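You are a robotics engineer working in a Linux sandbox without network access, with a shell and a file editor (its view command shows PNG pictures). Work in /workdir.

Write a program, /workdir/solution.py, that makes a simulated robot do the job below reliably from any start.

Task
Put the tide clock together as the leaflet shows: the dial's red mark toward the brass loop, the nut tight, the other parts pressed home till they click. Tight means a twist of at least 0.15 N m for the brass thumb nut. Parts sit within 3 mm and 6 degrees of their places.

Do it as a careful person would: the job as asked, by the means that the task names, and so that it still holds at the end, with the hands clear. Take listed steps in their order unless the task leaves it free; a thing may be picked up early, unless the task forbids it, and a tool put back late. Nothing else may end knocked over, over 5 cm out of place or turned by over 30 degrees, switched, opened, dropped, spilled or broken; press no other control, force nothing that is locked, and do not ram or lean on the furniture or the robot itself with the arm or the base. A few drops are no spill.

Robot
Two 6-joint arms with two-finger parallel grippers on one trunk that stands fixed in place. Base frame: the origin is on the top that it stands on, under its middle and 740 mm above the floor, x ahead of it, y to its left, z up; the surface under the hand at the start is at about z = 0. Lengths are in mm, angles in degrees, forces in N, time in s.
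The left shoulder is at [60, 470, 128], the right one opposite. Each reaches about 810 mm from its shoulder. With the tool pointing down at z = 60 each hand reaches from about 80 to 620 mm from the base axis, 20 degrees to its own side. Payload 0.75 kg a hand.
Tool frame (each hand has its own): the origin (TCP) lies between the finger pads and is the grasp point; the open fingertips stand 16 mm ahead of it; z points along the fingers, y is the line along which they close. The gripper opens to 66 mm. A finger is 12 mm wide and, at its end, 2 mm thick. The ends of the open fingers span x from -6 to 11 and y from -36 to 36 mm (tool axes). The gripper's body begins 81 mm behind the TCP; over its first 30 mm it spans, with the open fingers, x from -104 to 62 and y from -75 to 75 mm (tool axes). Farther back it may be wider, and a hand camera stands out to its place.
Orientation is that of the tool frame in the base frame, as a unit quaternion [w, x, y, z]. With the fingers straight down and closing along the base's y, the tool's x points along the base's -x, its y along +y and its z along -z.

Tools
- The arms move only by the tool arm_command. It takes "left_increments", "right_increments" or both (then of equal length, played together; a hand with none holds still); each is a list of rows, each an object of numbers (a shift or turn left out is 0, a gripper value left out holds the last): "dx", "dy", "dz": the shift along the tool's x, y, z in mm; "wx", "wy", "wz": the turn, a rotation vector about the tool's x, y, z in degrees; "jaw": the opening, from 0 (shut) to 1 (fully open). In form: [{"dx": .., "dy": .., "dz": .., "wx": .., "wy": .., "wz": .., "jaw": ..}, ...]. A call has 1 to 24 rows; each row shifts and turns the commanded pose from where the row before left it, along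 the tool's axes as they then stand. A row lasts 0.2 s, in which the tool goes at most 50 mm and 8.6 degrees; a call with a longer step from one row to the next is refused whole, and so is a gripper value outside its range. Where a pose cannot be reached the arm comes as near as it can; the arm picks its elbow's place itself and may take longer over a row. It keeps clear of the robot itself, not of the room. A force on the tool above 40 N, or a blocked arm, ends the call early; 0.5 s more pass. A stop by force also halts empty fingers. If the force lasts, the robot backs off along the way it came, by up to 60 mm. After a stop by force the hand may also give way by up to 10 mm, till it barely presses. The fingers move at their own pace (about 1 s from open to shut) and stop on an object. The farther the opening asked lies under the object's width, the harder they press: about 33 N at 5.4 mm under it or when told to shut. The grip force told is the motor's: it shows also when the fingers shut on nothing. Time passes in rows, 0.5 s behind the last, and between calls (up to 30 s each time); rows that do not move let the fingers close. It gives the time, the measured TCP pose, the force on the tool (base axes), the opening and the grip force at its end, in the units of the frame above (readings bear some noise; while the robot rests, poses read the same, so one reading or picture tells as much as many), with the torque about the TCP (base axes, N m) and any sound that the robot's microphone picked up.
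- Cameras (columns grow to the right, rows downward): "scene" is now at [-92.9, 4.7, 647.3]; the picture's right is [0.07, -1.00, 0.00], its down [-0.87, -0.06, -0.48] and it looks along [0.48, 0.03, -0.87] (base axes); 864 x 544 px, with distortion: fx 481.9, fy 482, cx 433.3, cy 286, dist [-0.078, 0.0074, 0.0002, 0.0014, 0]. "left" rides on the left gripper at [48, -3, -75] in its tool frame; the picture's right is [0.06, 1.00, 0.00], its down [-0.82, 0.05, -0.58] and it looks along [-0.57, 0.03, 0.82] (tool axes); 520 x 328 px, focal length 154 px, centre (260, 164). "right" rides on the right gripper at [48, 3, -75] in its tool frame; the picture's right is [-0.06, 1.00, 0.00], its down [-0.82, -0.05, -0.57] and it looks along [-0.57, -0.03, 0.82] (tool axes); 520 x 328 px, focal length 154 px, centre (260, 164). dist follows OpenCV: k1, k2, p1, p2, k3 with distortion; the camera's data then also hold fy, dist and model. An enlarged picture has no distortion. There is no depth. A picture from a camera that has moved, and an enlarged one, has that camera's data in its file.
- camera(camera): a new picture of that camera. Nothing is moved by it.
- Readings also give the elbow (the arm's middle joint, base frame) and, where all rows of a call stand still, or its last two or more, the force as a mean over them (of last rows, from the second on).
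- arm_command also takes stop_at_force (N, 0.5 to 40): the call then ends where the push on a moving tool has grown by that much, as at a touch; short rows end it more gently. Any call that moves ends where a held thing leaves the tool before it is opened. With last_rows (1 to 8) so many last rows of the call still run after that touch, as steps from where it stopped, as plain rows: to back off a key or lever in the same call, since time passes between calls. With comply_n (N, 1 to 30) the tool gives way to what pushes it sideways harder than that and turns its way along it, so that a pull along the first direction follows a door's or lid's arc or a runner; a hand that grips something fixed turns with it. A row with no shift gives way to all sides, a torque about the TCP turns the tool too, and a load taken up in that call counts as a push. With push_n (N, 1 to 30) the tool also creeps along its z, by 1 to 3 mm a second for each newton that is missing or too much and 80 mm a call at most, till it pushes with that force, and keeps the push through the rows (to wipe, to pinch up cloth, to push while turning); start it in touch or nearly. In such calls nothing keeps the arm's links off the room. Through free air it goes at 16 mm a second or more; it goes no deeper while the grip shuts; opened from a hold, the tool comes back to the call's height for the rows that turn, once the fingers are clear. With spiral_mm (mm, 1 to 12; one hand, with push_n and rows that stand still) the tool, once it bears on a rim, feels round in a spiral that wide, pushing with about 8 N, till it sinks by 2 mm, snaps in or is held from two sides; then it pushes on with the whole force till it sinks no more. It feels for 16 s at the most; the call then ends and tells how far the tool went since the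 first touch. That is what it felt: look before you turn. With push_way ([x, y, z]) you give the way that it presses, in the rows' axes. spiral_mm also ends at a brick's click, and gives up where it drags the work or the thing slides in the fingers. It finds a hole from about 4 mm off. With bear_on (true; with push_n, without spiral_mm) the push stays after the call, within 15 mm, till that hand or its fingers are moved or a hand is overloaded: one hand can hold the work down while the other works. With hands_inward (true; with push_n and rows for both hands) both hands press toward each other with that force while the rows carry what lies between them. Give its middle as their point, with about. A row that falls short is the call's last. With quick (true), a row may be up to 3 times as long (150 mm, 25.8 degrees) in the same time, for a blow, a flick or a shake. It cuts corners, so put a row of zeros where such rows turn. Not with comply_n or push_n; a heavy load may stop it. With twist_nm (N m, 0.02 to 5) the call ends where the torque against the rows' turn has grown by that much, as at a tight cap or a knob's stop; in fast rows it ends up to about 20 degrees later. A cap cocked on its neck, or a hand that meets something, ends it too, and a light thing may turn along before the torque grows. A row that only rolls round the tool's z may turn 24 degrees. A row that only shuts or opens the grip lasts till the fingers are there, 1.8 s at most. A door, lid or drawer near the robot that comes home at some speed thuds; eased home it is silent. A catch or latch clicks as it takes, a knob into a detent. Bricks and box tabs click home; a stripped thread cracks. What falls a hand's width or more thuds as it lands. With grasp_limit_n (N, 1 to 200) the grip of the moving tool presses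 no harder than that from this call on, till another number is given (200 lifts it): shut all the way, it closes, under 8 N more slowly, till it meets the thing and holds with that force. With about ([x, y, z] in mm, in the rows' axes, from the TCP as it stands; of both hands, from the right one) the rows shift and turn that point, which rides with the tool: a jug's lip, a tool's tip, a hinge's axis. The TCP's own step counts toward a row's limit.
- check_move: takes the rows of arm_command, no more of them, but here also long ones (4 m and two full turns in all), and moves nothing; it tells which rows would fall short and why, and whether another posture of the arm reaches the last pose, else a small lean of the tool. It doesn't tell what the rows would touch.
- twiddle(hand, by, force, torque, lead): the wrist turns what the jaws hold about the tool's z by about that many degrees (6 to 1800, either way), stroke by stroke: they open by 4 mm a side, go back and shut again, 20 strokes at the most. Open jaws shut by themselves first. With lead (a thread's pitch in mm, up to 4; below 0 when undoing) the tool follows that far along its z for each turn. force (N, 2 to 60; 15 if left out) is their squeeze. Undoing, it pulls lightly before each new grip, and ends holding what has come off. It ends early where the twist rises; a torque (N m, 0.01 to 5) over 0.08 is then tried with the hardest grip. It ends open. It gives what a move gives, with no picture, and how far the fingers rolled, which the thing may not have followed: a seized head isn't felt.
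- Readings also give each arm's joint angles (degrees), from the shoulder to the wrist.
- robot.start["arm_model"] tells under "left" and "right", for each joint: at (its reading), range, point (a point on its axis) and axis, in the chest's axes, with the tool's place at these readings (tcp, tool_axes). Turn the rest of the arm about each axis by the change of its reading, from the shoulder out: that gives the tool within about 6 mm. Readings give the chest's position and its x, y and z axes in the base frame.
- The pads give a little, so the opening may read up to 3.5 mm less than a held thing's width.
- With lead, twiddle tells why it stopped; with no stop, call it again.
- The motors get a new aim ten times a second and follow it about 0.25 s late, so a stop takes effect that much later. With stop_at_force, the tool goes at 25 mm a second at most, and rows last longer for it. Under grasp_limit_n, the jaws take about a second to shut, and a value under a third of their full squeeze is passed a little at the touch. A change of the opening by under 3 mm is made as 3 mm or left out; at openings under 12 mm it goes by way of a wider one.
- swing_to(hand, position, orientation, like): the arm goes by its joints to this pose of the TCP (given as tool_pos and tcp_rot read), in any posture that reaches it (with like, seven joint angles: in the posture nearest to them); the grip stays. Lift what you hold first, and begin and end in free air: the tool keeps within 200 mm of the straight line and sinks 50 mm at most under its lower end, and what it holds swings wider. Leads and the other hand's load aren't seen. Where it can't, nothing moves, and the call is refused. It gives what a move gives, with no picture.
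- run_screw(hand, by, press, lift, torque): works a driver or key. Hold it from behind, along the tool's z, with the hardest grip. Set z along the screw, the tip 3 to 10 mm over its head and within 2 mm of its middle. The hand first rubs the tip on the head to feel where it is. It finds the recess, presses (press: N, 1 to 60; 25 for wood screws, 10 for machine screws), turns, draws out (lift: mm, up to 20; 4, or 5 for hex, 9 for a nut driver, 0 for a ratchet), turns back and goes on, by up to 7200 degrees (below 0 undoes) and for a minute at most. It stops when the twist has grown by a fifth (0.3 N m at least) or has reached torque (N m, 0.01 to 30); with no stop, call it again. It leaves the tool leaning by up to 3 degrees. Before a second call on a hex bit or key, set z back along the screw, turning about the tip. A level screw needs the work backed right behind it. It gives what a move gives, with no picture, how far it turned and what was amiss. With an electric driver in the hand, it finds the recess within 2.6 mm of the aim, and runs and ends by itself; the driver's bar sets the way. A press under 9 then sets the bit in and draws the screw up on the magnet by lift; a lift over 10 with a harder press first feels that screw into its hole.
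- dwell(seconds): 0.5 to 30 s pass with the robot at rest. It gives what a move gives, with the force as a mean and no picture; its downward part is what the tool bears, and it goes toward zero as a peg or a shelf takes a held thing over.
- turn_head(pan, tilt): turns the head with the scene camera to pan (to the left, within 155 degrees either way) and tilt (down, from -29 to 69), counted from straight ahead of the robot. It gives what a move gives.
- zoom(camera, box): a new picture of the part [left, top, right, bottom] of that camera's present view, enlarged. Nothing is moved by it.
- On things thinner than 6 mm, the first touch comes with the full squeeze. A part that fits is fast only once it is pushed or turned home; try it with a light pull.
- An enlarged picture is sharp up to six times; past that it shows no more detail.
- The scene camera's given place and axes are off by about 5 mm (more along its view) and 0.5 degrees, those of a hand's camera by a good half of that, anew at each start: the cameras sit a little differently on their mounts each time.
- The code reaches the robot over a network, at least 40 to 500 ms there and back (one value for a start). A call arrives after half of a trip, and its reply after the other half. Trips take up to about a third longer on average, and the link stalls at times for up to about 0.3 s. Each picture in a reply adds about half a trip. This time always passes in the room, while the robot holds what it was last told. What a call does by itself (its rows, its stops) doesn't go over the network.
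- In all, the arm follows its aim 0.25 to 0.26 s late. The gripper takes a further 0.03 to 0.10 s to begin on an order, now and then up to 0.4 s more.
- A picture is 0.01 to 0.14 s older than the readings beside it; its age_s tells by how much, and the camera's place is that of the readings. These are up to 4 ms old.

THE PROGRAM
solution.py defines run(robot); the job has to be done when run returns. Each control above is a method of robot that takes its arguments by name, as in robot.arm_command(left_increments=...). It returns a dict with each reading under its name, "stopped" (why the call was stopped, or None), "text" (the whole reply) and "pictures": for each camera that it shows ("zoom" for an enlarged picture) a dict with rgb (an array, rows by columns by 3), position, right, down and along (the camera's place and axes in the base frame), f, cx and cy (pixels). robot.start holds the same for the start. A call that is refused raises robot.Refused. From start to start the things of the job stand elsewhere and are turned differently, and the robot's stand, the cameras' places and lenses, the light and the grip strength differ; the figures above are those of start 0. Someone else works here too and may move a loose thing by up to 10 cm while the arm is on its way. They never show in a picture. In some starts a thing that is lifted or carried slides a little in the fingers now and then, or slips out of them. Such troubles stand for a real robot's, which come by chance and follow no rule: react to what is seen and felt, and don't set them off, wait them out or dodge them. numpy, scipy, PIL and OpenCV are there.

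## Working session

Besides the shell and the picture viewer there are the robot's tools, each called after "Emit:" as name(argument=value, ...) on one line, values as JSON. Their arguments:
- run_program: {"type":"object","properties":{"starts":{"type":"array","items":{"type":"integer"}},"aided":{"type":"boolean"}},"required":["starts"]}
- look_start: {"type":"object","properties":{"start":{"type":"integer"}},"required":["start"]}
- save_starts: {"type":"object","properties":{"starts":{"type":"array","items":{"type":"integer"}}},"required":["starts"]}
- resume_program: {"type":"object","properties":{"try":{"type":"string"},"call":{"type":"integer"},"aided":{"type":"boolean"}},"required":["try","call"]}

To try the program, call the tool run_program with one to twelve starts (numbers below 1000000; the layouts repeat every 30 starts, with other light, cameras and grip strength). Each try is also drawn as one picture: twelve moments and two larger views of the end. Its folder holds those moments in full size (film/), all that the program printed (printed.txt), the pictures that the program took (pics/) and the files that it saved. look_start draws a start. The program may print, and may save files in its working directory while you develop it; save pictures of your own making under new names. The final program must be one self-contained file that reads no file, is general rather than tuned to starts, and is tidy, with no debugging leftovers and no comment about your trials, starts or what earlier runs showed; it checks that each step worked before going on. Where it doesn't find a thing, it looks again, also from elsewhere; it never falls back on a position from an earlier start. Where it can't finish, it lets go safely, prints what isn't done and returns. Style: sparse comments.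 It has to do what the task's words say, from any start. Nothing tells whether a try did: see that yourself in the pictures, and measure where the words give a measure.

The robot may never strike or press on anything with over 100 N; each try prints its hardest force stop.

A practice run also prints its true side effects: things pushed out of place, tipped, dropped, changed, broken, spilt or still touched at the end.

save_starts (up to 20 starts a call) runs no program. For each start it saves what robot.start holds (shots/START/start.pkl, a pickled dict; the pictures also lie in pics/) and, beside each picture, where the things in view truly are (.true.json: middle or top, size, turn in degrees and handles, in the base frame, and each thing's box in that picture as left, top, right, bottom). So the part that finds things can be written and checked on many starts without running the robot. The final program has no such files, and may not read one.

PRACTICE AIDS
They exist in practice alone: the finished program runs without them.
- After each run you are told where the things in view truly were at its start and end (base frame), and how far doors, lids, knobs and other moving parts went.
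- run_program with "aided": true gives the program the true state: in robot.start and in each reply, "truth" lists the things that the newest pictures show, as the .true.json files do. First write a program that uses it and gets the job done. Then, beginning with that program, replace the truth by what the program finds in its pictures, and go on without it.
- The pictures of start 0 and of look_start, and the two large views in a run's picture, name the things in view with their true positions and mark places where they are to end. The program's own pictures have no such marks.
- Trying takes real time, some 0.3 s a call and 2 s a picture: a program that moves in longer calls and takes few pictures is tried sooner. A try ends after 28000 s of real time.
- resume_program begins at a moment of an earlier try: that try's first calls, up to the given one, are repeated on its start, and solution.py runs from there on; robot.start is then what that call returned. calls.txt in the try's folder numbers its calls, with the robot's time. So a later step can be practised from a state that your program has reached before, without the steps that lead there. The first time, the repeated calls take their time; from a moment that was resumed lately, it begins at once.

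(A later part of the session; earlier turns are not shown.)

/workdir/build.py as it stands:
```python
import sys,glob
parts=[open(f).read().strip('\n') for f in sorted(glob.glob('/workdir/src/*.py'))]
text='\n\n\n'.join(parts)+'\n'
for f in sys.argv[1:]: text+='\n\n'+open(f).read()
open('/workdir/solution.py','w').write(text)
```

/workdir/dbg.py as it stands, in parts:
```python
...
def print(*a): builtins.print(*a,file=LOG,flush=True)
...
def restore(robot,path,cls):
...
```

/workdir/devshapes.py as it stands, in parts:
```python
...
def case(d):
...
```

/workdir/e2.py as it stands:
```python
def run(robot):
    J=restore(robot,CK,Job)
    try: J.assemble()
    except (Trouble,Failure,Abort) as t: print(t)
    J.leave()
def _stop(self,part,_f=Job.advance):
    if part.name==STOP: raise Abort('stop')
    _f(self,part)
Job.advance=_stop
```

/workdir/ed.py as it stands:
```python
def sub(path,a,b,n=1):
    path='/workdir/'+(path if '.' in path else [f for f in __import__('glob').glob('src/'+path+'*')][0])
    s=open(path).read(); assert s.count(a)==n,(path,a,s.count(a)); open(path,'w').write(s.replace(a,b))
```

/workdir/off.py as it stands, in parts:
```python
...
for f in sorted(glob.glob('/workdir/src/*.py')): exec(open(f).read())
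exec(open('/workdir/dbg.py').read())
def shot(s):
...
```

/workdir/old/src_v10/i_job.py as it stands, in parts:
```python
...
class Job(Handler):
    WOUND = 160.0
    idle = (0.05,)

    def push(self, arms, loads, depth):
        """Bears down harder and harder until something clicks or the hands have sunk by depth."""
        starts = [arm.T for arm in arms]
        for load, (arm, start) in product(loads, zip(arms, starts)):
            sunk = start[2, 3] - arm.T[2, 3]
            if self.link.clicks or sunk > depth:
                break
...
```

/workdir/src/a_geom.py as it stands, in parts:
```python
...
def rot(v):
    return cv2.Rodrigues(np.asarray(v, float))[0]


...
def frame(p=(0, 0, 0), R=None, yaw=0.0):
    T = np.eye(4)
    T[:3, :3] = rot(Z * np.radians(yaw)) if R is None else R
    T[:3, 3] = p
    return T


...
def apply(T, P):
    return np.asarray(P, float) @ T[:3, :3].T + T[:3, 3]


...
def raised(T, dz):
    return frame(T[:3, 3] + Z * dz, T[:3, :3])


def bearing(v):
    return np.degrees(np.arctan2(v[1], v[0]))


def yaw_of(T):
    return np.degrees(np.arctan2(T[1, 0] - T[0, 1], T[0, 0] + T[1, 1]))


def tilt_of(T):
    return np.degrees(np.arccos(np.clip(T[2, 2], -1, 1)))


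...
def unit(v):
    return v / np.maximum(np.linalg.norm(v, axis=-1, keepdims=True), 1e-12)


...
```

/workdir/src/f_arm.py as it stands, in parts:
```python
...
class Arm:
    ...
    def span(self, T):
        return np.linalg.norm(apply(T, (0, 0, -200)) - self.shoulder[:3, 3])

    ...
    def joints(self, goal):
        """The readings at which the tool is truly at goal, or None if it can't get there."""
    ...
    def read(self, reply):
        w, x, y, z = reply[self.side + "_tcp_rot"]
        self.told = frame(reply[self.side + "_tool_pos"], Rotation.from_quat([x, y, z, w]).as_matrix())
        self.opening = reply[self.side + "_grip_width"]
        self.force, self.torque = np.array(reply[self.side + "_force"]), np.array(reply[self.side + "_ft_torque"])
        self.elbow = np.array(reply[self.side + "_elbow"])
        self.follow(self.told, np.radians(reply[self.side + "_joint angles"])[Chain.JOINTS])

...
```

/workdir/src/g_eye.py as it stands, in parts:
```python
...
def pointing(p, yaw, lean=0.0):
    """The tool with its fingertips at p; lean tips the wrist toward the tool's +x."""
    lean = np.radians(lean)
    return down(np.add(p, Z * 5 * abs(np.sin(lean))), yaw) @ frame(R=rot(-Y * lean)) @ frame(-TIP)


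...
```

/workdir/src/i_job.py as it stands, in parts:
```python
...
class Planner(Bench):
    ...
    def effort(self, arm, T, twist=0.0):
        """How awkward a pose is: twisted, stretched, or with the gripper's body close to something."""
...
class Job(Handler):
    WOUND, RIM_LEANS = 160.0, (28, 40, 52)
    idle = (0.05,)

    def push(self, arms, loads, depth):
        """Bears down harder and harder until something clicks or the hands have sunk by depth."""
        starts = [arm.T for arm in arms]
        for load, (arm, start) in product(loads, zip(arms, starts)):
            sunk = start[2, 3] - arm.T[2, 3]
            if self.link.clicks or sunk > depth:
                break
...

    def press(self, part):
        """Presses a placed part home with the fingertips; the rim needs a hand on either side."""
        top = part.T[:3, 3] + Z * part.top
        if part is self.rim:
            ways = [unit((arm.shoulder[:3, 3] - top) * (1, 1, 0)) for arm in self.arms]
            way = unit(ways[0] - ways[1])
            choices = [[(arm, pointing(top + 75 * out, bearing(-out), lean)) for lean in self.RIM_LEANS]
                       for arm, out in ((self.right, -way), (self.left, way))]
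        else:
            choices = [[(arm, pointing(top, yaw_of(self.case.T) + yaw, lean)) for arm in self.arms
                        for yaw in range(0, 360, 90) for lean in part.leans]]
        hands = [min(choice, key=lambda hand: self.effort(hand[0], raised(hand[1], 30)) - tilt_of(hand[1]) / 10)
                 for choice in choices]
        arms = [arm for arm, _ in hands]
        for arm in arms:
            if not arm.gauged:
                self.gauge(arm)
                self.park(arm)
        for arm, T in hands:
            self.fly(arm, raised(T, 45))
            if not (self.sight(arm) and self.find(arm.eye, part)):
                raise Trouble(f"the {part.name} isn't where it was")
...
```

Emit:
run_program(starts=[319,310,306,301,316,309,304,302])

```text
start 319: the program ran to its end; ended at 759 s after 605 calls; force stops 0; side effects: none; picture: runs/056_start319/film.png
truly, at the start (base frame, mm): tide clock case middle [413.0, 11.0, 21.0], turned -90.0 degrees; tide dial middle [334.0, 196.0, 6.0], turned -172.0 degrees; clock cell middle [220.0, -47.0, 7.0], turned -58.0 degrees; clock movement middle [252.0, 31.0, 23.0], turned 15.0 degrees; brass thumb nut middle [316.0, 345.0, 4.0], turned -49.0 degrees; red clock hand middle [106.0, -34.0, 6.0], turned 60.0 degrees; blue clock rim middle [416.0, -189.0, 9.0], turned -89.0 degrees; cell cradle middle [255.0, -115.0, 7.0], turned -90.0 degrees; leaflet middle [639.0, 20.0, 133.0], turned -90.0 degrees; white sleeve middle [360.0, -390.0, 11.0], turned -90.0 degrees; grounds tray middle [260.0, -409.0, 19.0], turned -180.0 degrees; green hopper middle [455.0, -375.0, 25.0], turned -90.0 degrees
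truly, at the end (base frame, mm): tide clock case middle [415.0, -19.0, 21.0], turned -93.0 degrees; tide dial middle [401.0, -18.0, 35.0], turned -93.0 degrees; clock movement middle [400.0, -18.0, 35.0], turned -94.0 degrees; brass thumb nut middle [400.0, -18.0, 45.0], turned 8.0 degrees; red clock hand middle [419.0, -19.0, 57.0], turned -93.0 degrees; blue clock rim middle [400.0, -18.0, 45.0], turned -82.0 degrees; grounds tray middle [260.0, -409.0, 19.0], turned -180.0 degrees; white sleeve middle [360.0, -390.0, 11.0], turned -90.0 degrees; cell cradle middle [255.0, -115.0, 7.0], turned -90.0 degrees; cone burr middle [370.0, -470.0, 13.0], turned -90.0 degrees; green hopper middle [455.0, -375.0, 25.0], turned -90.0 degrees; ring burr middle [460.0, -470.0, 10.0], turned -90.0 degrees; table mill box middle [420.0, -590.0, 95.0], turned -90.0 degrees
undone []

start 310: the program ran to its end; ended at 741 s after 572 calls; force stops 0; side effects: none; picture: runs/056_start310/film.png
truly, at the start (base frame, mm): tide clock case middle [412.0, 14.0, 21.0], turned -95.0 degrees; tide dial middle [389.0, 299.0, 6.0], turned -155.0 degrees; clock cell middle [211.0, -36.0, 7.0], turned 105.0 degrees; clock movement middle [236.0, 68.0, 23.0], turned -44.0 degrees; brass thumb nut middle [229.0, 187.0, 4.0], turned -53.0 degrees; red clock hand middle [253.0, -209.0, 6.0], turned 96.0 degrees; blue clock rim middle [403.0, -197.0, 9.0], turned -87.0 degrees; cell cradle middle [255.0, -115.0, 7.0], turned -90.0 degrees; white sleeve middle [360.0, -390.0, 11.0], turned -90.0 degrees; green hopper middle [455.0, -375.0, 25.0], turned -90.0 degrees; leaflet middle [639.0, 20.0, 133.0], turned -90.0 degrees; grounds tray middle [260.0, -409.0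, 19.0], turned -180.0 degrees; cone burr middle [370.0, -470.0, 13.0], turned -90.0 degrees; ring burr middle [460.0, -470.0, 10.0], turned -90.0 degrees
truly, at the end (base frame, mm): tide clock case middle [456.0, 7.0, 21.0], turned -98.0 degrees; tide dial middle [442.0, 8.0, 35.0], turned -98.0 degrees; clock movement middle [441.0, 9.0, 35.0], turned -98.0 degrees; brass thumb nut middle [441.0, 9.0, 45.0], turned 54.0 degrees; red clock hand middle [460.0, 6.0, 57.0], turned -98.0 degrees; blue clock rim middle [441.0, 9.0, 45.0], turned -85.0 degrees; grounds tray middle [260.0, -409.0, 19.0], turned -180.0 degrees; white sleeve middle [360.0, -390.0, 11.0], turned -90.0 degrees; cell cradle middle [255.0, -115.0, 7.0], turned -90.0 degrees; cone burr middle [370.0, -470.0, 13.0], turned -90.0 degrees; green hopper middle [455.0, -375.0, 25.0], turned -90.0 degrees; ring burr middle [460.0, -470.0, 10.0], turned -90.0 degrees; table mill box middle [420.0, -590.0, 95.0], turned -90.0 degrees
undone []

start 306: the program ran to its end; ended at 689 s after 550 calls; force stops 0; side effects: none; picture: runs/056_start306/film.png
truly, at the start (base frame, mm): tide clock case middle [402.0, 28.0, 21.0], turned -91.0 degrees; tide dial middle [338.0, 226.0, 6.0], turned -95.0 degrees; clock cell middle [194.0, -143.0, 7.0], turned 37.0 degrees; clock movement middle [229.0, -8.0, 23.0], turned 111.0 degrees; brass thumb nut middle [134.0, 253.0, 4.0], turned 28.0 degrees; red clock hand middle [236.0, -240.0, 6.0], turned 150.0 degrees; blue clock rim middle [402.0, -194.0, 9.0], turned -95.0 degrees; cell cradle middle [255.0, -115.0, 7.0], turned -90.0 degrees; white sleeve middle [360.0, -390.0, 11.0], turned -90.0 degrees; leaflet middle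 [639.0, 20.0, 133.0], turned -90.0 degrees; green hopper middle [455.0, -375.0, 25.0], turned -90.0 degrees; grounds tray middle [260.0, -409.0, 19.0], turned -180.0 degrees; cone burr middle [370.0, -470.0, 13.0], turned -90.0 degrees; ring burr middle [460.0, -470.0, 10.0], turned -90.0 degrees
truly, at the end (base frame, mm): tide clock case middle [450.0, 37.0, 21.0], turned -93.0 degrees; tide dial middle [435.0, 37.0, 35.0], turned -93.0 degrees; clock movement middle [435.0, 38.0, 35.0], turned 87.0 degrees; brass thumb nut middle [435.0, 38.0, 45.0], turned 121.0 degrees; red clock hand middle [454.0, 36.0, 57.0], turned -93.0 degrees; blue clock rim middle [435.0, 38.0, 45.0], turned -109.0 degrees; grounds tray middle [260.0, -409.0, 19.0], turned -180.0 degrees; white sleeve middle [360.0, -390.0, 11.0], turned -90.0 degrees; cell cradle middle [255.0, -115.0, 7.0], turned -90.0 degrees; cone burr middle [370.0, -470.0, 13.0], turned -90.0 degrees; green hopper middle [455.0, -375.0, 25.0], turned -90.0 degrees; ring burr middle [460.0, -470.0, 10.0], turned -90.0 degrees; table mill box middle [420.0, -590.0, 95.0], turned -90.0 degrees
undone []

start 301: the program ran to its end; ended at 1057 s after 788 calls; force stops 0; side effects: none; picture: runs/056_start301/film.png
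truly, at the start (base frame, mm): tide clock case middle [397.0, 29.0, 21.0], turned -84.0 degrees; tide dial middle [421.0, 236.0, 6.0], turned -87.0 degrees; clock cell middle [212.0, 41.0, 7.0], turned -95.0 degrees; clock movement middle [204.0, 126.0, 23.0], turned -161.0 degrees; brass thumb nut middle [82.0, 247.0, 4.0], turned 74.0 degrees; red clock hand middle [161.0, -167.0, 6.0], turned -77.0 degrees; blue clock rim middle [397.0, -216.0, 9.0], turned -86.0 degrees; cell cradle middle [255.0, -115.0, 7.0], turned -90.0 degrees; leaflet middle [626.0, 49.0, 133.0], turned -88.0 degrees; white sleeve middle [360.0, -390.0, 11.0], turned -90.0 degrees; green hopper middle [455.0, -375.0, 25.0], turned -90.0 degrees; grounds tray middle [260.0, -409.0, 19.0], turned -180.0 degrees; cone burr middle [370.0, -470.0, 13.0], turned -90.0 degrees; ring burr middle [460.0, -470.0, 10.0], turned -90.0 degrees
truly, at the end (base frame, mm): tide clock case middle [429.0, -19.0, 21.0], turned -84.0 degrees; tide dial middle [414.0, -20.0, 35.0], turned -86.0 degrees; brass thumb nut middle [414.0, -21.0, 45.0], turned -69.0 degrees; red clock hand middle [433.0, -19.0, 57.0], turned -84.0 degrees; blue clock rim middle [414.0, -21.0, 45.0], turned -91.0 degrees; grounds tray middle [260.0, -409.0, 19.0], turned -180.0 degrees; white sleeve middle [360.0, -390.0, 11.0], turned -90.0 degrees; cell cradle middle [255.0, -115.0, 7.0], turned -90.0 degrees; cone burr middle [370.0, -470.0, 13.0], turned -90.0 degrees; green hopper middle [455.0, -375.0, 25.0], turned -90.0 degrees; ring burr middle [460.0, -470.0, 10.0], turned -90.0 degrees; table mill box middle [420.0, -590.0, 95.0], turned -90.0 degrees
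undone []

start 316: the program ran to its end; ended at 777 s after 560 calls; force stops 0; side effects: none; picture: runs/056_start316/film.png
truly, at the start (base frame, mm): tide clock case middle [400.0, 37.0, 21.0], turned 179.0 degrees; tide dial middle [313.0, 339.0, 6.0], turned -118.0 degrees; clock cell middle [116.0, -181.0, 7.0], turned 130.0 degrees; clock movement middle [244.0, 119.0, 23.0], turned 21.0 degrees; brass thumb nut middle [173.0, 185.0, 4.0], turned 58.0 degrees; red clock hand middle [183.0, 7.0, 6.0], turned 121.0 degrees; blue clock rim middle [383.0, -189.0, 9.0], turned -91.0 degrees; cell cradle middle [255.0, -115.0, 7.0], turned -90.0 degrees; green hopper middle [455.0, -375.0, 25.0], turned -90.0 degrees; white sleeve middle [360.0, -390.0, 11.0], turned -90.0 degrees; grounds tray middle [260.0, -409.0, 19.0], turned -180.0 degrees; leaflet middle [618.0, -15.0, 133.0], turned -88.0 degrees; cone burr middle [370.0, -470.0, 13.0], turned -90.0 degrees; ring burr middle [460.0, -470.0, 10.0], turned -90.0 degrees; table mill box middle [420.0, -590.0, 95.0], turned -90.0 degrees
truly, at the end (base frame, mm): tide clock case middle [454.0, 47.0, 21.0], turned 174.0 degrees; tide dial middle [457.0, 61.0, 35.0], turned 174.0 degrees; clock movement middle [456.0, 62.0, 35.0], turned -95.0 degrees; brass thumb nut middle [456.0, 62.0, 45.0], turned 178.0 degrees; red clock hand middle [454.0, 43.0, 57.0], turned 174.0 degrees; blue clock rim middle [456.0, 62.0, 45.0], turned -116.0 degrees; grounds tray middle [260.0, -409.0, 19.0], turned -180.0 degrees; white sleeve middle [360.0, -390.0, 11.0], turned -90.0 degrees; cell cradle middle [255.0, -115.0, 7.0], turned -90.0 degrees; cone burr middle [370.0, -470.0, 13.0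], turned -90.0 degrees; green hopper middle [455.0, -375.0, 25.0], turned -90.0 degrees; ring burr middle [460.0, -470.0, 10.0], turned -90.0 degrees; table mill box middle [420.0, -590.0, 95.0], turned -90.0 degrees
undone []

start 309: the program ran to its end; ended at 1309 s after 1040 calls; force stops 0; side effects: none; picture: runs/056_start309/film.png
truly, at the start (base frame, mm): tide clock case middle [373.0, 153.0, 21.0], turned -16.0 degrees; tide dial middle [373.0, 387.0, 6.0], turned 62.0 degrees; clock cell middle [162.0, 47.0, 7.0], turned -109.0 degrees; clock movement middle [157.0, 256.0, 23.0], turned 138.0 degrees; brass thumb nut middle [228.0, 74.0, 4.0], turned -28.0 degrees; red clock hand middle [128.0, -46.0, 6.0], turned 53.0 degrees; blue clock rim middle [403.0, -111.0, 9.0], turned -172.0 degrees; cell cradle middle [255.0, -15.0, 7.0], turned -90.0 degrees; leaflet middle [622.0, 112.0, 133.0], turned -90.0 degrees; green hopper middle [455.0, -275.0, 25.0], turned -90.0 degrees; white sleeve middle [360.0, -290.0, 11.0], turned -90.0 degrees; grounds tray middle [260.0, -309.0, 19.0], turned -180.0 degrees; cone burr middle [370.0, -370.0, 13.0], turned -90.0 degrees; ring burr middle [460.0, -370.0, 10.0], turned -90.0 degrees
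truly, at the end (base frame, mm): tide clock case middle [422.0, 216.0, 21.0], turned -18.0 degrees; tide dial middle [417.0, 202.0, 35.0], turned -17.0 degrees; brass thumb nut middle [417.0, 201.0, 45.0], turned 100.0 degrees; red clock hand middle [423.0, 220.0, 57.0], turned -17.0 degrees; blue clock rim middle [418.0, 201.0, 46.0], turned -172.0 degrees; grounds tray middle [260.0, -309.0, 19.0], turned -180.0 degrees; white sleeve middle [360.0, -290.0, 11.0], turned -90.0 degrees; cone burr middle [370.0, -370.0, 13.0], turned -90.0 degrees; green hopper middle [455.0, -275.0, 25.0], turned -90.0 degrees; table mill box middle [420.0, -490.0, 95.0], turned -90.0 degrees; ring burr middle [460.0, -370.0, 10.0], turned -90.0 degrees; cell cradle middle [255.0, -15.0, 7.0], turned -90.0 degrees
undone ['rim']

start 304: the program ran to its end; ended at 678 s after 499 calls; force stops 0; side effects: none; picture: runs/056_start304/film.png
truly, at the start (base frame, mm): tide clock case middle [343.0, 142.0, 21.0], turned -105.0 degrees; tide dial middle [261.0, 505.0, 6.0], turned -48.0 degrees; clock cell middle [276.0, 358.0, 7.0], turned -88.0 degrees; clock movement middle [350.0, 347.0, 23.0], turned 108.0 degrees; brass thumb nut middle [111.0, 271.0, 4.0], turned 174.0 degrees; red clock hand middle [118.0, 32.0, 6.0], turned 166.0 degrees; blue clock rim middle [343.0, -116.0, 9.0], turned 89.0 degrees; table mill box middle [370.0, -490.0, 95.0], turned -90.0 degrees; ring burr middle [410.0, -370.0, 10.0], turned -90.0 degrees; leaflet middle [589.0, -490.0, 133.0], turned -90.0 degrees; cone burr middle [320.0, -370.0, 13.0], turned -90.0 degrees; green hopper middle [405.0, -275.0, 25.0], turned -90.0 degrees; black crank middle [330.0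, -653.0, 11.0], turned -90.0 degrees; white sleeve middle [310.0, -290.0, 11.0], turned -90.0 degrees; grounds tray middle [210.0, -309.0, 19.0], turned -180.0 degrees
truly, at the end (base frame, mm): tide clock case middle [380.0, 197.0, 21.0], turned -115.0 degrees; tide dial middle [366.0, 203.0, 35.0], turned -115.0 degrees; clock cell middle [412.0, 183.0, 20.0], turned -115.0 degrees; clock movement middle [366.0, 204.0, 35.0], turned 156.0 degrees; brass thumb nut middle [366.0, 204.0, 45.0], turned -54.0 degrees; red clock hand middle [383.0, 196.0, 57.0], turned -115.0 degrees; blue clock rim middle [366.0, 204.0, 45.0], turned 72.0 degrees; grounds tray middle [210.0, -309.0, 19.0], turned -180.0 degrees; white sleeve middle [310.0, -290.0, 11.0], turned -90.0 degrees; cone burr middle [320.0, -370.0, 13.0], turned -90.0 degrees; green hopper middle [405.0, -275.0, 25.0], turned -90.0 degrees; table mill box middle [370.0, -490.0, 95.0], turned -90.0 degrees; ring burr middle [410.0, -370.0, 10.0], turned -90.0 degrees; cell cradle middle [205.0, -15.0, 7.0], turned -90.0 degrees
undone []

start 302: the program ran to its end; ended at 1753 s after 1220 calls; force stops 0; side effects: none; picture: runs/056_start302/film.png
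truly, at the start (base frame, mm): tide clock case middle [382.0, 108.0, 21.0], turned 65.0 degrees; tide dial middle [505.0, 340.0, 6.0], turned -77.0 degrees; clock cell middle [180.0, 126.0, 7.0], turned -14.0 degrees; clock movement middle [181.0, -7.0, 23.0], turned 127.0 degrees; brass thumb nut middle [144.0, 243.0, 4.0], turned 0.0 degrees; red clock hand middle [171.0, -200.0, 6.0], turned -89.0 degrees; blue clock rim middle [396.0, -141.0, 9.0], turned -88.0 degrees; cell cradle middle [255.0, -115.0, 7.0], turned -90.0 degrees; leaflet middle [635.0, -15.0, 133.0], turned -90.0 degrees; green hopper middle [455.0, -375.0, 25.0], turned -90.0 degrees; white sleeve middle [360.0, -390.0, 11.0], turned -90.0 degrees; grounds tray middle [260.0, -409.0, 19.0], turned -180.0 degrees
truly, at the end (base frame, mm): tide clock case middle [423.0, 181.0, 21.0], turned 73.0 degrees; tide dial middle [437.0, 176.0, 35.0], turned 73.0 degrees; brass thumb nut middle [437.0, 176.0, 45.0], turned 119.0 degrees; red clock hand middle [419.0, 182.0, 57.0], turned 72.0 degrees; blue clock rim middle [437.0, 176.0, 46.0], turned -72.0 degrees; grounds tray middle [260.0, -409.0, 19.0], turned -180.0 degrees; white sleeve middle [360.0, -390.0, 11.0], turned -90.0 degrees; cell cradle middle [255.0, -115.0, 7.0], turned -90.0 degrees; cone burr middle [370.0, -470.0, 13.0], turned -90.0 degrees; green hopper middle [455.0, -375.0, 25.0], turned -90.0 degrees; ring burr middle [460.0, -470.0, 10.0], turned -90.0 degrees; table mill box middle [420.0, -590.0, 95.0], turned -90.0 degrees
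undone ['rim']
```

```bash
cd /workdir && grep -E "^(cell|movement|dial|nut|hand|rim):|INJECT|draw_case" runs/056_*/log.txt | cut -c6-150 | uniq -c; n=$(grep -n "===== rim 2" runs/056_start309/log.txt | head -1 | cut -d: -f1); tail -n +$n runs/056_start309/log.txt | cut -c1-170 | head -60
```

```text
      1 056_start301/log.txt:cell: the cell can't be brought over the case as it is held
      1 056_start301/log.txt:INJECT push nut [410.93 -18.45  -0.05] [64.02  4.46  0.  ]
      1 056_start301/log.txt:  ## draw_case call 280 t 415
      1 056_start302/log.txt:cell: stopped in row 6 (left hand): the held thing left the tool; the commanded pose is now the measured one
      1 056_start302/log.txt:INJECT push movement [395.05  98.7   -0.02] [38.92 84.21  0.  ]
      1 056_start302/log.txt:dial: stopped in row 6 (left hand): the held thing left the tool; the commanded pose is now the measured one
      1 056_start302/log.txt:rim: stopped in row 4 (right hand): the held thing left the tool; the commanded pose is now the measured one
      1 056_start302/log.txt:rim: stopped in row 6 (left hand): the held thing left the tool; the commanded pose is now the measured one
     13 056_start302/log.txt:rim: the right arm can't reach its goal
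      1 056_start304/log.txt:INJECT push cell [321.99 144.78   0.01] [55.75 54.85  0.  ]
      1 056_start306/log.txt:INJECT push rim [385.46  33.59  -0.06] [60.53 13.59  0.  ]
      1 056_start309/log.txt:INJECT push movement [370.83 133.97   0.02] [55.45 66.36  0.  ]
      1 056_start309/log.txt:movement: stopped in row 6 (left hand): the held thing left the tool; the commanded pose is now the measured one
     16 056_start309/log.txt:rim: the right arm can't reach its goal
      1 056_start310/log.txt:INJECT push rim [391.44  23.7   -0.02] [57.35 -8.68  0.  ]
      1 056_start316/log.txt:INJECT push dial [403.57  54.6    0.03] [69.33 14.19  0.  ]
      1 056_start319/log.txt:INJECT push hand [396.69  14.1    0.02] [ 76.02 -17.59   0.  ]
      1 056_start319/log.txt:  ## draw_case call 397 t 504
===== rim 2
CHECKPOINT rim2 call 511
  ## locate case call 514 t 630
    look 151 scene dial sup 0.98 mark 1.00 n 131 chi 2 [-0.1 0.4 0.0 | 0.0 -0.0 -0.0] at [420.1 197.8  28.9] -17.1 tilt 0  
    look 152 scene case sup 0.96 mark 0.96 n 54 chi 2 [0.1 0.1 0.0 | 0.0 -0.0 0.1] at [420.7 197.5  -0.1] -17.4 tilt 0  
  ## press rim call 515 t 630
    look 153 right dial sup 0.77 mark 0.91 n 91 chi 2 [2.2 0.7 0.5 | -0.1 0.1 -0.5] at [422.3 198.4  29.4] -17.5 tilt 0  
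    look 154 right case sup 0.93 mark -1.00 n 15 chi 0 [-0.0 0.0 -0.0 | 0.0 -0.0 -0.0] at [420.6 197.8  -0.1] -17.5 tilt 0  BAD
    look 155 right rim sup 0.74 mark 0.74 n 133 chi 0 [-0.0 0.1 0.0 | -0.1 0.0 -0.0] at [420.7 197.6  37.1] 2.3 tilt 0  
rim: the right arm can't reach its goal
===== rim 3
CHECKPOINT rim3 call 519
  ## locate case call 523 t 645
    look 156 scene dial sup 0.98 mark 1.00 n 131 chi 0 [-0.1 -0.0 0.0 | 0.0 -0.0 -0.1] at [420.1 198.1  28.9] -17.1 tilt 0  
    look 157 scene case sup 0.96 mark 0.96 n 54 chi 1 [0.1 0.0 -0.0 | 0.0 -0.0 0.1] at [420.7 197.8  -0.1] -17.5 tilt 0  
  ## press rim call 524 t 645
    look 158 right dial sup 0.82 mark 1.00 n 87 chi 1 [0.4 -0.2 0.0 | -0.1 0.0 -0.1] at [420.6 197.9  28.9] -17.1 tilt 0  
    look 159 right case sup 0.80 mark -1.00 n 10 chi 0 [-0.0 -0.1 -0.0 | -0.0 -0.0 -0.0] at [420.7 197.7  -0.1] -17.5 tilt 0  BAD
    look 160 right rim sup 0.76 mark 0.76 n 131 chi 0 [-0.0 -0.1 0.1 | -0.0 -0.0 0.0] at [420.8 197.5  37.2] 2.3 tilt 0  
rim: the right arm can't reach its goal
===== rim 4
CHECKPOINT rim4 call 528
  ## locate case call 532 t 659
    look 161 scene dial sup 0.98 mark 1.00 n 131 chi 1 [-0.2 0.1 0.0 | 0.0 -0.0 -0.0] at [420.  198.1  28.9] -17.1 tilt 0  
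    look 162 scene case sup 0.98 mark 1.00 n 54 chi 1 [0.1 0.0 -0.0 | 0.0 -0.0 0.0] at [420.6 197.8  -0.1] -17.5 tilt 0  
  ## bring rim call 533 t 659
    plan rim [421. 198.] -> [421. 198.] cost 0.0 left lean 0 0 twists [10, 10] span 457
  ## pick left rim  call 533 t 659
    look 163 left rim sup 0.90 mark 0.90 n 122 chi 1 [-0.1 -0.0 0.0 | -0.0 0.0 -0.0] at [420.6 197.5  37.1] 2.3 tilt 0  
    look 164 left rim sup 0.76 mark 0.76 n 84 chi 4 [-0.0 0.3 0.0 | 0.0 0.1 0.0] at [420.6 197.9  37.1] 2.3 tilt 0  
      step 540 l [-0.7 -0.8 0.5 | 0.2 0.5 -0.4] z 73.4 F [ 0.3 -0.9  1.6]
      step 541 l [0.4 0.6 0.5 | 0.3 0.6 -0.2] z 73.4 F [-0.7 -0.7  0.1]
      step 542 l [1.3 -0.2 0.6 | 0.2 0.5 -0.2] z 71.5 F [0.1 1.6 0.9]
      step 543 l [-1.5 1.5 -1.8 | 0.9 1.6 -0.1] z 67.2 F [-2.   2.6  0.2]
      step 544 l [2.3 0.4 2.2 | 0.0 -0.0 -0.1] z 66.9 F [ 3.5 -2.6 -1.1]
      step 545 l [0.5 -1.1 1.1 | 0.1 0.5 -0.1] z 65.5 F [0.  0.6 0.4]
      step 546 l [0.3 -0.7 0.6 | 0.2 0.4 -0.1] z 63.6 F [ 0.3 -0.1  0.3]
      step 547 l [-1.4 1.1 -1.4 | 0.7 0.9 -0.1] z 59.7 F [-1.   0.5  1. ]
      step 548 l [-0.3 0.6 0.0 | 0.5 0.6 -0.2] z 59.8 F [ 1.1 -1.   0.8]
    grasp rim 10.4 [0.1 0.2 -0.2 | 0.4 0.4 0.1]
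    look 165 scene rim sup 0.93 mark 0.93 n 60 chi 1 [2.2 -2.7 0.9 | -0.0 -0.8 -2.3] at [420.2 197.3  40.4] 0.0 tilt 3  
    look 166 left rim sup 0.81 mark 0.81 n 72 chi 2 [0.1 -0.2 -0.0 | -0.2 -0.2 -0.1] at [420.3 197.1  40.4] -0.1 tilt 3  
    held True [-3.6 0.4 -1.0 | -0.8 -0.7 2.4] w 9.7
  ## insert left rim call 552 t 681
  ## approach left rim call 552 t 681
    look 167 left dial sup 0.96 mark 1.00 n 94 chi 0 [0.1 -0.0 -0.0 | 0.0 0.0 -0.2] at [420.1 198.1  28.9] -17.2 tilt 0  
    look 168 left case sup 0.89 mark 0.94 n 74 chi 0 [0.0 -0.0 -0.1 | -0.0 0.0 -0.0] at [420.6 197.8  -0.1] -17.6 tilt 0  
    look 169 scene rim sup 0.98 mark 0.98 n 57 chi 4 [-0.1 -1.0 -4.1 | -1.8 2.3 -0.5] at [421.2 192.9  80. ] 1.7 tilt 3  
    look 170 left rim sup 0.78 mark 0.78 n 78 chi 1 [0.2 -0.0 -0.0 | -0.0 -0.1 -0.1] at [421.3 192.9  80. ] 1.6 tilt 3 slip1 
    held True [-0.9 -0.7 4.1 | 2.8 -0.3 0.6] w 9.7
    look 171 left dial sup 0.94 mark 1.00 n 99 chi 1 [-0.1 0.4 -0.0 | 0.0 0.0 0.2] at [419.9 198.6  28.9] -17.0 tilt 0  
    look 172 left case sup 0.71 mark 0.67 n 49 chi 1 [0.0 0.0 0.0 | 0.0 -0.0 0.1] at [420.5 198.1  -0. ] -17.4 tilt 0  
    look 173 scene rim sup 1.00 mark 1.00 n 50 chi 1 [0.2 -0.3 -0.4 | 0.0 0.1 -0.3] at [422.  197.9  49.3] 2.2 tilt 0  
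    look 174 left rim sup 0.76 mark 0.76 n 79 chi 2 [-0.1 0.2 0.3 | 0.0 -0.1 0.2] at [421.9 198.1  49.6] 2.4 tilt 0  
    held True [-0.2 -0.0 0.1 | 0.0 0.0 0.1] w 9.7
      step 563 l [0.1 0.3 -0.8 | -0.1 0.0 -0.2] z 43.2 F [ 0.5 -0.4 -0.3]
      step 564 l [-0.9 0.7 -0.3 | -0.0 0.3 0.2] z 40.4 F [-1.   1.9  0. ]
      step 565 l [-0.6 -0.5 0.2 | 0.4 0.0 -0.0] z 38.1 F [-2.   2.1 -0.5]
      step 566 l [-0.5 -0.6 1.8 | 0.3 0.2 0.1] z 37.4 F [-1.   0.9  0. ]
      step 567 l [-0.1 -0.8 2.0 | 0.3 0.2 0.1] z 36.9 F [-4.5  2.5  4.9]
```

```bash
cd /workdir && cat > /tmp/q.py <<'EOF'
import sys,pickle
OFFLINE=1
import glob
src=''.join(open(f).read() for f in sorted(glob.glob('/workdir/src/*.py')))
exec(src); exec(open('/workdir/dbg.py').read())
class R:
    Refused=Exception
    def dwell(s,**k): return dict(text='',stopped=None)
J=restore(R(),'/workdir/runs/056_start309/ck_rim2.pkl',Job)
print(np.degrees(J.right.chain.range))
top=J.rim.T[:3,3]+Z*18
ways=[unit((arm.shoulder[:3,3]-top)*(1,1,0)) for arm in J.arms]; way=unit(ways[0]-ways[1]); print(ways,way)
arm=J.right
for lean in (28,34,40,46,52,60):
  for nm,out,face in (('y',-way,-way),('aim',-way,ways[1]),('both',ways[1],ways[1])):
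    T=pointing(top+75*out,bearing(-face),lean)
    q=arm.joints(raised(T,9))
    print(lean,nm,'span %.0f %.0f'%(arm.span(raised(T,9)),arm.span(raised(T,30))),None if q is None else np.degrees(q).round(), J.effort(arm,raised(T,30)))
EOF
python3 /tmp/q.py
```

```text
[[-175.  175.]
 [-104.   70.]
 [   2.  178.]
 [-175.  175.]
 [-105.  126.]
 [-175.  175.]]
[array([-0.8,  0.6,  0. ]), array([-0.48, -0.88,  0.  ])] [-0.21  0.98  0.  ]
28 y span 650 654 None inf
28 aim span 619 623 None inf
28 both span 599 604 None inf
34 y span 636 640 None inf
34 aim span 597 602 [57. 58. 30.  5. 59. -6.] inf
34 both span 578 582 [61. 50. 46.  2. 51. -1.] 1.2446745845354625
40 y span 623 627 None inf
40 aim span 577 581 [57. 51. 46.  6. 43. -8.] 1.1324146555401813
40 both span 557 562 [61. 45. 57.  2. 38. -1.] 0.006132890626644311
46 y span 611 614 None inf
46 aim span 558 562 [ 56.  47.  57.   9.  31. -10.] 0.014965680188722722
46 both span 538 542 [61. 42. 66.  2. 27. -1.] 3.5578914336048833e-05
52 y span 600 603 None inf
52 aim span 541 544 [ 56.  44.  64.  14.  20. -16.] 0.01354892218264158
52 both span 521 524 [61. 40. 72.  2. 16. -1.] 4.225126264126603e-05
60 y span 588 590 [ 45.  60.  38.  61.  58. -81.] 2.70904413827557
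60 aim span 521 523 [ 56.  43.  72.  46.   7. -47.] 0.08453374425210432
60 both span 500 503 [61. 39. 80.  4.  2. -3.] 0.0001293602837622615
```

```bash
cd /workdir && cat > /tmp/p.py <<'EOF'
exec(open('ed.py').read())
s=open('src/i_job.py').read()
a=s.index("    def press(self, part):"); b=s.index("        arms = [arm for arm, _ in hands]")
s=s[:a]+'''    def pressers(self, part, top):
        """The arms and tool poses for pressing on a part's top; the rim needs a hand on either side."""
        if part is self.rim:
            options = [[(arm, pointing(apply(frame(top, yaw=yaw + side), -75 * X), yaw + side, lean))
                        for arm, side in ((self.right, 90), (self.left, -90))]
                       for yaw in range(-30, 31, 10) for lean in (28, 40, 52)]
        else:
            options = [[(arm, pointing(top, yaw_of(self.case.T) + yaw, lean))]
                       for arm in self.arms for yaw in range(0, 360, 90) for lean in part.leans]
        return min(options, key=lambda hands: sum(self.effort(arm, raised(T, 30)) - tilt_of(T) / 10 for arm, T in hands))

    def press(self, part):
        """Presses a placed part home with the fingertips."""
        top = part.T[:3, 3] + Z * part.top
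        hands = self.pressers(part, top)
'''+s[b:]
s=s.replace("    WOUND, RIM_LEANS = 160.0, (28, 40, 52)\n","    WOUND = 160.0\n")
s=s.replace("return min(options, key=lambda hands: sum(self.effort(arm, raised(T, 30)) - tilt_of(T) / 10 for arm, T in hands))","return min(options, key=lambda way: sum(self.effort(arm, raised(T, 30)) - tilt_of(T) / 10 for arm, T in way))")
open('src/i_job.py','w').write(s)
EOF
python3 /tmp/p.py; awk 'length>120' src/*.py
cat > /tmp/q.py <<'EOF'
import sys,pickle
OFFLINE=1
import glob
src=''.join(open(f).read() for f in sorted(glob.glob('/workdir/src/*.py')))
exec(src); exec(open('/workdir/dbg.py').read())
class R:
    Refused=Exception
    def dwell(s,**k): return dict(text='',stopped=None)
J=restore(R(),'/workdir/runs/056_start309/ck_rim2.pkl',Job)
for xy in [(420,198),(437,176),(350,250),(460,230),(300,250),(260,90),(250,180),(398,11),(335,90),(371,140),(500,10),(490,100),(420,-70),(320,-30)]:
    top=np.r_[xy,55.]
    h=J.pressers(J.rim,top)
    print(xy,[(a.side,(T[:2,3]-top[:2]).round(),round(180-tilt_of(T)),round(a.span(raised(T,30))),round(J.effort(a,raised(T,30)),1),None if a.joints(T) is None else np.degrees(a.joints(T)).round()) for a,T in h])
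EOF
python3 /tmp/q.py
```

```text
(420, 198) [('right', array([-28., -78.]), 40, 565, np.float64(0.1), array([ 58.,  46.,  56.,  14.,  39., -19.])), ('left', array([28., 78.]), 40, 457, np.float64(1.0), array([   9.,   25.,   96.,   40.,   75., -117.]))]
(437, 176) [('right', array([-28., -78.]), 40, 556, np.float64(0.0), array([ 56.,  44.,  60.,  17.,  37., -24.])), ('left', array([28., 78.]), 40, 477, np.float64(0.9), array([  12.,   28.,   90.,   40.,   75., -114.]))]
(350, 250) [('right', array([-28., -78.]), 40, 579, np.float64(0.9), array([67., 50., 48.,  4., 41., -5.])), ('left', array([28., 78.]), 40, 385, np.float64(1.2), array([   3.,   13.,  114.,   39.,   73., -126.]))]
(460, 230) [('right', array([-43., -74.]), 52, 571, np.float64(0.3), array([60., 52., 52.,  1., 24.,  0.])), ('left', array([43., 74.]), 52, 531, np.float64(1.1), array([   3.,   42.,   70.,   44.,   97., -124.]))]
(300, 250) [('right', array([-14., -82.]), 40, 565, np.float64(0.1), array([ 68.,  46.,  56.,  14.,  39., -19.])), ('left', array([14., 82.]), 40, 305, np.float64(1.1), array([   2.,   -1.,  133.,   44.,   64., -125.]))]
(260, 90) [('right', array([ 27., -75.]), 28, 498, np.float64(0.3), array([ 57.,  29.,  83.,  29.,  54., -68.])), ('left', array([-27.,  75.]), 28, 299, np.float64(0.0), array([ 57.,  -8., 136.,  14.,  27., -24.]))]
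(250, 180) [('right', array([ 14., -79.]), 28, 549, np.float64(0.1), array([ 65.,  39.,  64.,  21.,  54., -44.])), ('left', array([-14.,  79.]), 28, 250, np.float64(0.3), array([ 36., -19., 146.,  32.,  38., -68.]))]
(398, 11) [('right', array([ 27., -75.]), 28, 531, np.float64(0.4), array([ 39.,  35.,  71.,  31.,  66., -82.])), ('left', array([-27.,  75.]), 28, 433, np.float64(0.1), array([ 47.,  17., 103.,  18.,  37., -36.]))]
(335, 90) [('right', array([ 27., -75.]), 28, 541, np.float64(0.3), array([ 50.,  38.,  68.,  29.,  63., -71.])), ('left', array([-27.,  75.]), 28, 341, np.float64(0.1), array([ 45.,   1., 126.,  23.,  31., -43.]))]
(371, 140) [('right', array([  0., -80.]), 28, 557, np.float64(0.1), array([ 54.,  41.,  61.,  21.,  56., -44.])), ('left', array([ 0., 80.]), 28, 379, np.float64(0.5), array([ 26.,   8., 117.,  33.,  49., -85.]))]
(500, 10) [('right', array([  0., -80.]), 28, 557, np.float64(0.3), array([ 35.,  42.,  61.,  27.,  64., -64.])), ('left', array([ 0., 80.]), 28, 546, np.float64(0.3), array([ 33.,  38.,  66.,  26.,  63., -66.]))]
(490, 100) [('right', array([-27., -75.]), 28, 571, np.float64(0.3), array([ 48.,  45.,  54.,  14.,  56., -28.])), ('left', array([27., 75.]), 28, 552, np.float64(0.6), array([ 23.,  40.,  63.,  28.,  78., -93.]))]
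(420, -70) [('right', array([-14., -79.]), 28, 429, np.float64(0.3), array([ 35.,  16., 103.,  31.,  44., -64.])), ('left', array([14., 79.]), 28, 558, np.float64(0.3), array([ 43.,  41.,  62.,  25.,  65., -65.]))]
(320, -30) [('right', array([-14., -79.]), 28, 385, np.float64(0.1), array([ 49.,   9., 115.,  27.,  35., -49.])), ('left', array([14., 79.]), 28, 464, np.float64(0.3), array([ 48.,  22.,  95.,  28.,  50., -67.]))]
```

```bash
cd /workdir && cat >> /tmp/q.py <<'EOF'
top=np.r_[398,11,55.]
for yaw in range(-30,31,10):
    w=[(arm, pointing(apply(frame(top, yaw=yaw + side), -75 * X), yaw + side, 28)) for arm, side in ((J.right, 90), (J.left, -90))]
    print(yaw,[(round(J.effort(a,raised(T,30)),2),round(np.degrees(a.joints(raised(T,30))[5])),round(a.span(raised(T,30)))) for a,T in w])
print(np.degrees(J.left.errors[:6]),np.degrees(J.right.errors[:6]))
EOF
python3 /tmp/q.py | tail -8
```

```text
-30 [(np.float64(0.01), -11, 442), (np.float64(0.56), -89, 546)]
-20 [(np.float64(0.07), -31, 449), (np.float64(0.47), -82, 518)]
-10 [(np.float64(0.15), -47, 462), (np.float64(0.37), -73, 491)]
0 [(np.float64(0.25), -60, 481), (np.float64(0.27), -63, 467)]
10 [(np.float64(0.35), -71, 505), (np.float64(0.17), -50, 448)]
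20 [(np.float64(0.45), -80, 531), (np.float64(0.08), -33, 433)]
30 [(np.float64(0.53), -87, 559), (np.float64(0.01), -13, 426)]
[-0.29 -0.11 -0.05  0.89 -1.09 -0.99] [ 0.08  0.06  0.05 -1.63 -0.15  0.56]
```

```bash
cd /workdir && cat > /tmp/p.py <<'EOF'
s=open('src/i_job.py').read()
a=s.index("        if part is self.rim:\n            options = [["); b=s.index("    def press(self, part):")
s=s[:a]+'''        if part is self.rim:
            ways = [(lean / 5 + abs(yaw) / 40, [(arm, pointing(top - 75 * rot(Z * np.radians(at)) @ X, at, lean))
                                                for arm, at in ((self.right, yaw + 90), (self.left, yaw - 90))])
                    for yaw in range(-30, 31, 10) for lean in (28, 40, 52)]
        else:
            ways = [(abs(lean) / 10, [(arm, pointing(top, yaw_of(self.case.T) + yaw, lean))])
                    for arm in self.arms for yaw in range(0, 360, 90) for lean in part.leans]
        return min(ways, key=lambda way: way[0] + sum(self.effort(arm, raised(T, 30)) for arm, T in way[1]))[1]

'''+s[b:]
open('src/i_job.py','w').write(s)
EOF
python3 /tmp/p.py; awk 'length>120' src/*.py; python3 /tmp/q.py | head -14 | cut -c1-200;  cat > e4.py <<'EOF'
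CK='/workdir/runs/056_start309/ck_rim2.pkl'; STOP='x'
EOF
python3 build.py dbg.py e2.py e4.py; grep -n "rim:\|CHECKPOINT rim" runs/056_start302/log.txt | head -12
```

```text
(420, 198) [('right', array([-28., -78.]), 40, 565, np.float64(0.1), array([ 58.,  46.,  56.,  14.,  39., -19.])), ('left', array([28., 78.]), 40, 457, np.float64(1.0), array([   9.,   25.,   96.,   4
(437, 176) [('right', array([-14., -82.]), 40, 569, np.float64(0.3), array([ 52.,  47.,  54.,  27.,  45., -41.])), ('left', array([14., 82.]), 40, 441, np.float64(0.8), array([  11.,   22.,  100.,   4
(350, 250) [('right', array([-28., -78.]), 40, 579, np.float64(0.9), array([67., 50., 48.,  4., 41., -5.])), ('left', array([28., 78.]), 40, 385, np.float64(1.2), array([   3.,   13.,  114.,   39.,   
(460, 230) [('right', array([-43., -74.]), 52, 571, np.float64(0.3), array([60., 52., 52.,  1., 24.,  0.])), ('left', array([43., 74.]), 52, 531, np.float64(1.1), array([   3.,   42.,   70.,   44.,   
(300, 250) [('right', array([-14., -82.]), 40, 565, np.float64(0.1), array([ 68.,  46.,  56.,  14.,  39., -19.])), ('left', array([14., 82.]), 40, 305, np.float64(1.1), array([   2.,   -1.,  133.,   4
(260, 90) [('right', array([  0., -80.]), 28, 461, np.float64(0.1), array([ 63.,  22.,  95.,  21.,  40., -41.])), ('left', array([ 0., 80.]), 28, 325, np.float64(0.3), array([ 45.,  -3., 130.,  32.,  
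(250, 180) [('right', array([  0., -80.]), 28, 535, np.float64(0.1), array([ 68.,  36.,  70.,  15.,  48., -29.])), ('left', array([ 0., 80.]), 28, 269, np.float64(0.4), array([ 31., -14., 142.,  35., 
(398, 11) [('right', array([  0., -80.]), 28, 481, np.float64(0.3), array([ 42.,  26.,  88.,  29.,  50., -63.])), ('left', array([ 0., 80.]), 28, 467, np.float64(0.3), array([ 40.,  23.,  93.,  28.,  
(335, 90) [('right', array([  0., -80.]), 28, 498, np.float64(0.1), array([ 54.,  29.,  83.,  24.,  47., -48.])), ('left', array([ 0., 80.]), 28, 375, np.float64(0.4), array([ 37.,   7., 118.,  33.,  
(371, 140) [('right', array([  0., -80.]), 28, 557, np.float64(0.1), array([ 54.,  41.,  61.,  21.,  56., -44.])), ('left', array([ 0., 80.]), 28, 379, np.float64(0.5), array([ 26.,   8., 117.,  33., 
(500, 10) [('right', array([  0., -80.]), 28, 557, np.float64(0.3), array([ 35.,  42.,  61.,  27.,  64., -64.])), ('left', array([ 0., 80.]), 28, 546, np.float64(0.3), array([ 33.,  38.,  66.,  26.,  
(490, 100) [('right', array([-27., -75.]), 28, 571, np.float64(0.3), array([ 48.,  45.,  54.,  14.,  56., -28.])), ('left', array([27., 75.]), 28, 552, np.float64(0.6), array([ 23.,  40.,  63.,  28., 
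(420, -70) [('right', array([  0., -80.]), 28, 451, np.float64(0.4), array([ 32.,  20.,  97.,  32.,  51., -76.])), ('left', array([ 0., 80.]), 28, 535, np.float64(0.2), array([ 45.,  36.,  71.,  23., 
(320, -30) [('right', array([  0., -80.]), 28, 402, np.float64(0.3), array([ 46.,  12., 110.,  32.,  41., -65.])), ('left', array([ 0., 80.]), 28, 444, np.float64(0.2), array([ 51.,  19., 100.,  25., 
549:CHECKPOINT rim1 call 568
569:rim: stopped in row 4 (right hand): the held thing left the tool; the commanded pose is now the measured one
571:CHECKPOINT rim2 call 588
610:CHECKPOINT rim3 call 631
630:rim: stopped in row 6 (left hand): the held thing left the tool; the commanded pose is now the measured one
632:CHECKPOINT rim4 call 653
691:CHECKPOINT rim5 call 714
700:rim: the right arm can't reach its goal
702:CHECKPOINT rim6 call 723
749:CHECKPOINT rim7 call 771
758:rim: the right arm can't reach its goal
760:CHECKPOINT rim8 call 780Traceback (most recent call last):
  File "/tmp/q.py", line 17, in <module>
    print(yaw,[(round(J.effort(a,raised(T,30)),2),round(np.degrees(a.joints(raised(T,30))[5])),round(a.span(raised(T,30)))) for a,T in w])
    ~~~~~^^^^^^^^^^^^^^^^^^^^^^^^^^^^^^^^^^^^^^^^^^^^^^^^^^^^^^^^^^^^^^^^^^^^^^^^^^^^^^^^^^^^^^^^^^^^^^^^^^^^^^^^^^^^^^^^^^^^^^^^^^^^^^^^^
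  File "<string>", line 3, in print
BrokenPipeError: [Errno 32] Broken pipe
Exception ignored on flushing sys.stdout:
BrokenPipeError: [Errno 32] Broken pipe
```

Emit:
resume_program(try="056_start309", call=511)

```text
start 309: the program ran to its end; ended at 701 s after 52 calls; force stops 0; side effects: none; picture: runs/057_start309/film.png
truly, at the start (base frame, mm): tide clock case middle [373.0, 153.0, 21.0], turned -16.0 degrees; tide dial middle [373.0, 387.0, 6.0], turned 62.0 degrees; clock cell middle [162.0, 47.0, 7.0], turned -109.0 degrees; clock movement middle [157.0, 256.0, 23.0], turned 138.0 degrees; brass thumb nut middle [228.0, 74.0, 4.0], turned -28.0 degrees; red clock hand middle [128.0, -46.0, 6.0], turned 53.0 degrees; blue clock rim middle [403.0, -111.0, 9.0], turned -172.0 degrees; cell cradle middle [255.0, -15.0, 7.0], turned -90.0 degrees; leaflet middle [622.0, 112.0, 133.0], turned -90.0 degrees; green hopper middle [455.0, -275.0, 25.0], turned -90.0 degrees; white sleeve middle [360.0, -290.0, 11.0], turned -90.0 degrees; grounds tray middle [260.0, -309.0, 19.0], turned -180.0 degrees; cone burr middle [370.0, -370.0, 13.0], turned -90.0 degrees; ring burr middle [460.0, -370.0, 10.0], turned -90.0 degrees
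truly, at the end (base frame, mm): tide clock case middle [422.0, 217.0, 21.0], turned -18.0 degrees; tide dial middle [417.0, 203.0, 35.0], turned -17.0 degrees; brass thumb nut middle [418.0, 202.0, 45.0], turned 100.0 degrees; red clock hand middle [423.0, 220.0, 57.0], turned -17.0 degrees; blue clock rim middle [418.0, 202.0, 45.0], turned -171.0 degrees; grounds tray middle [260.0, -309.0, 19.0], turned -180.0 degrees; white sleeve middle [360.0, -290.0, 11.0], turned -90.0 degrees; cone burr middle [370.0, -370.0, 13.0], turned -90.0 degrees; green hopper middle [455.0, -275.0, 25.0], turned -90.0 degrees; table mill box middle [420.0, -490.0, 95.0], turned -90.0 degrees; ring burr middle [460.0, -370.0, 10.0], turned -90.0 degrees; cell cradle middle [255.0, -15.0, 7.0], turned -90.0 degrees
undone []
```

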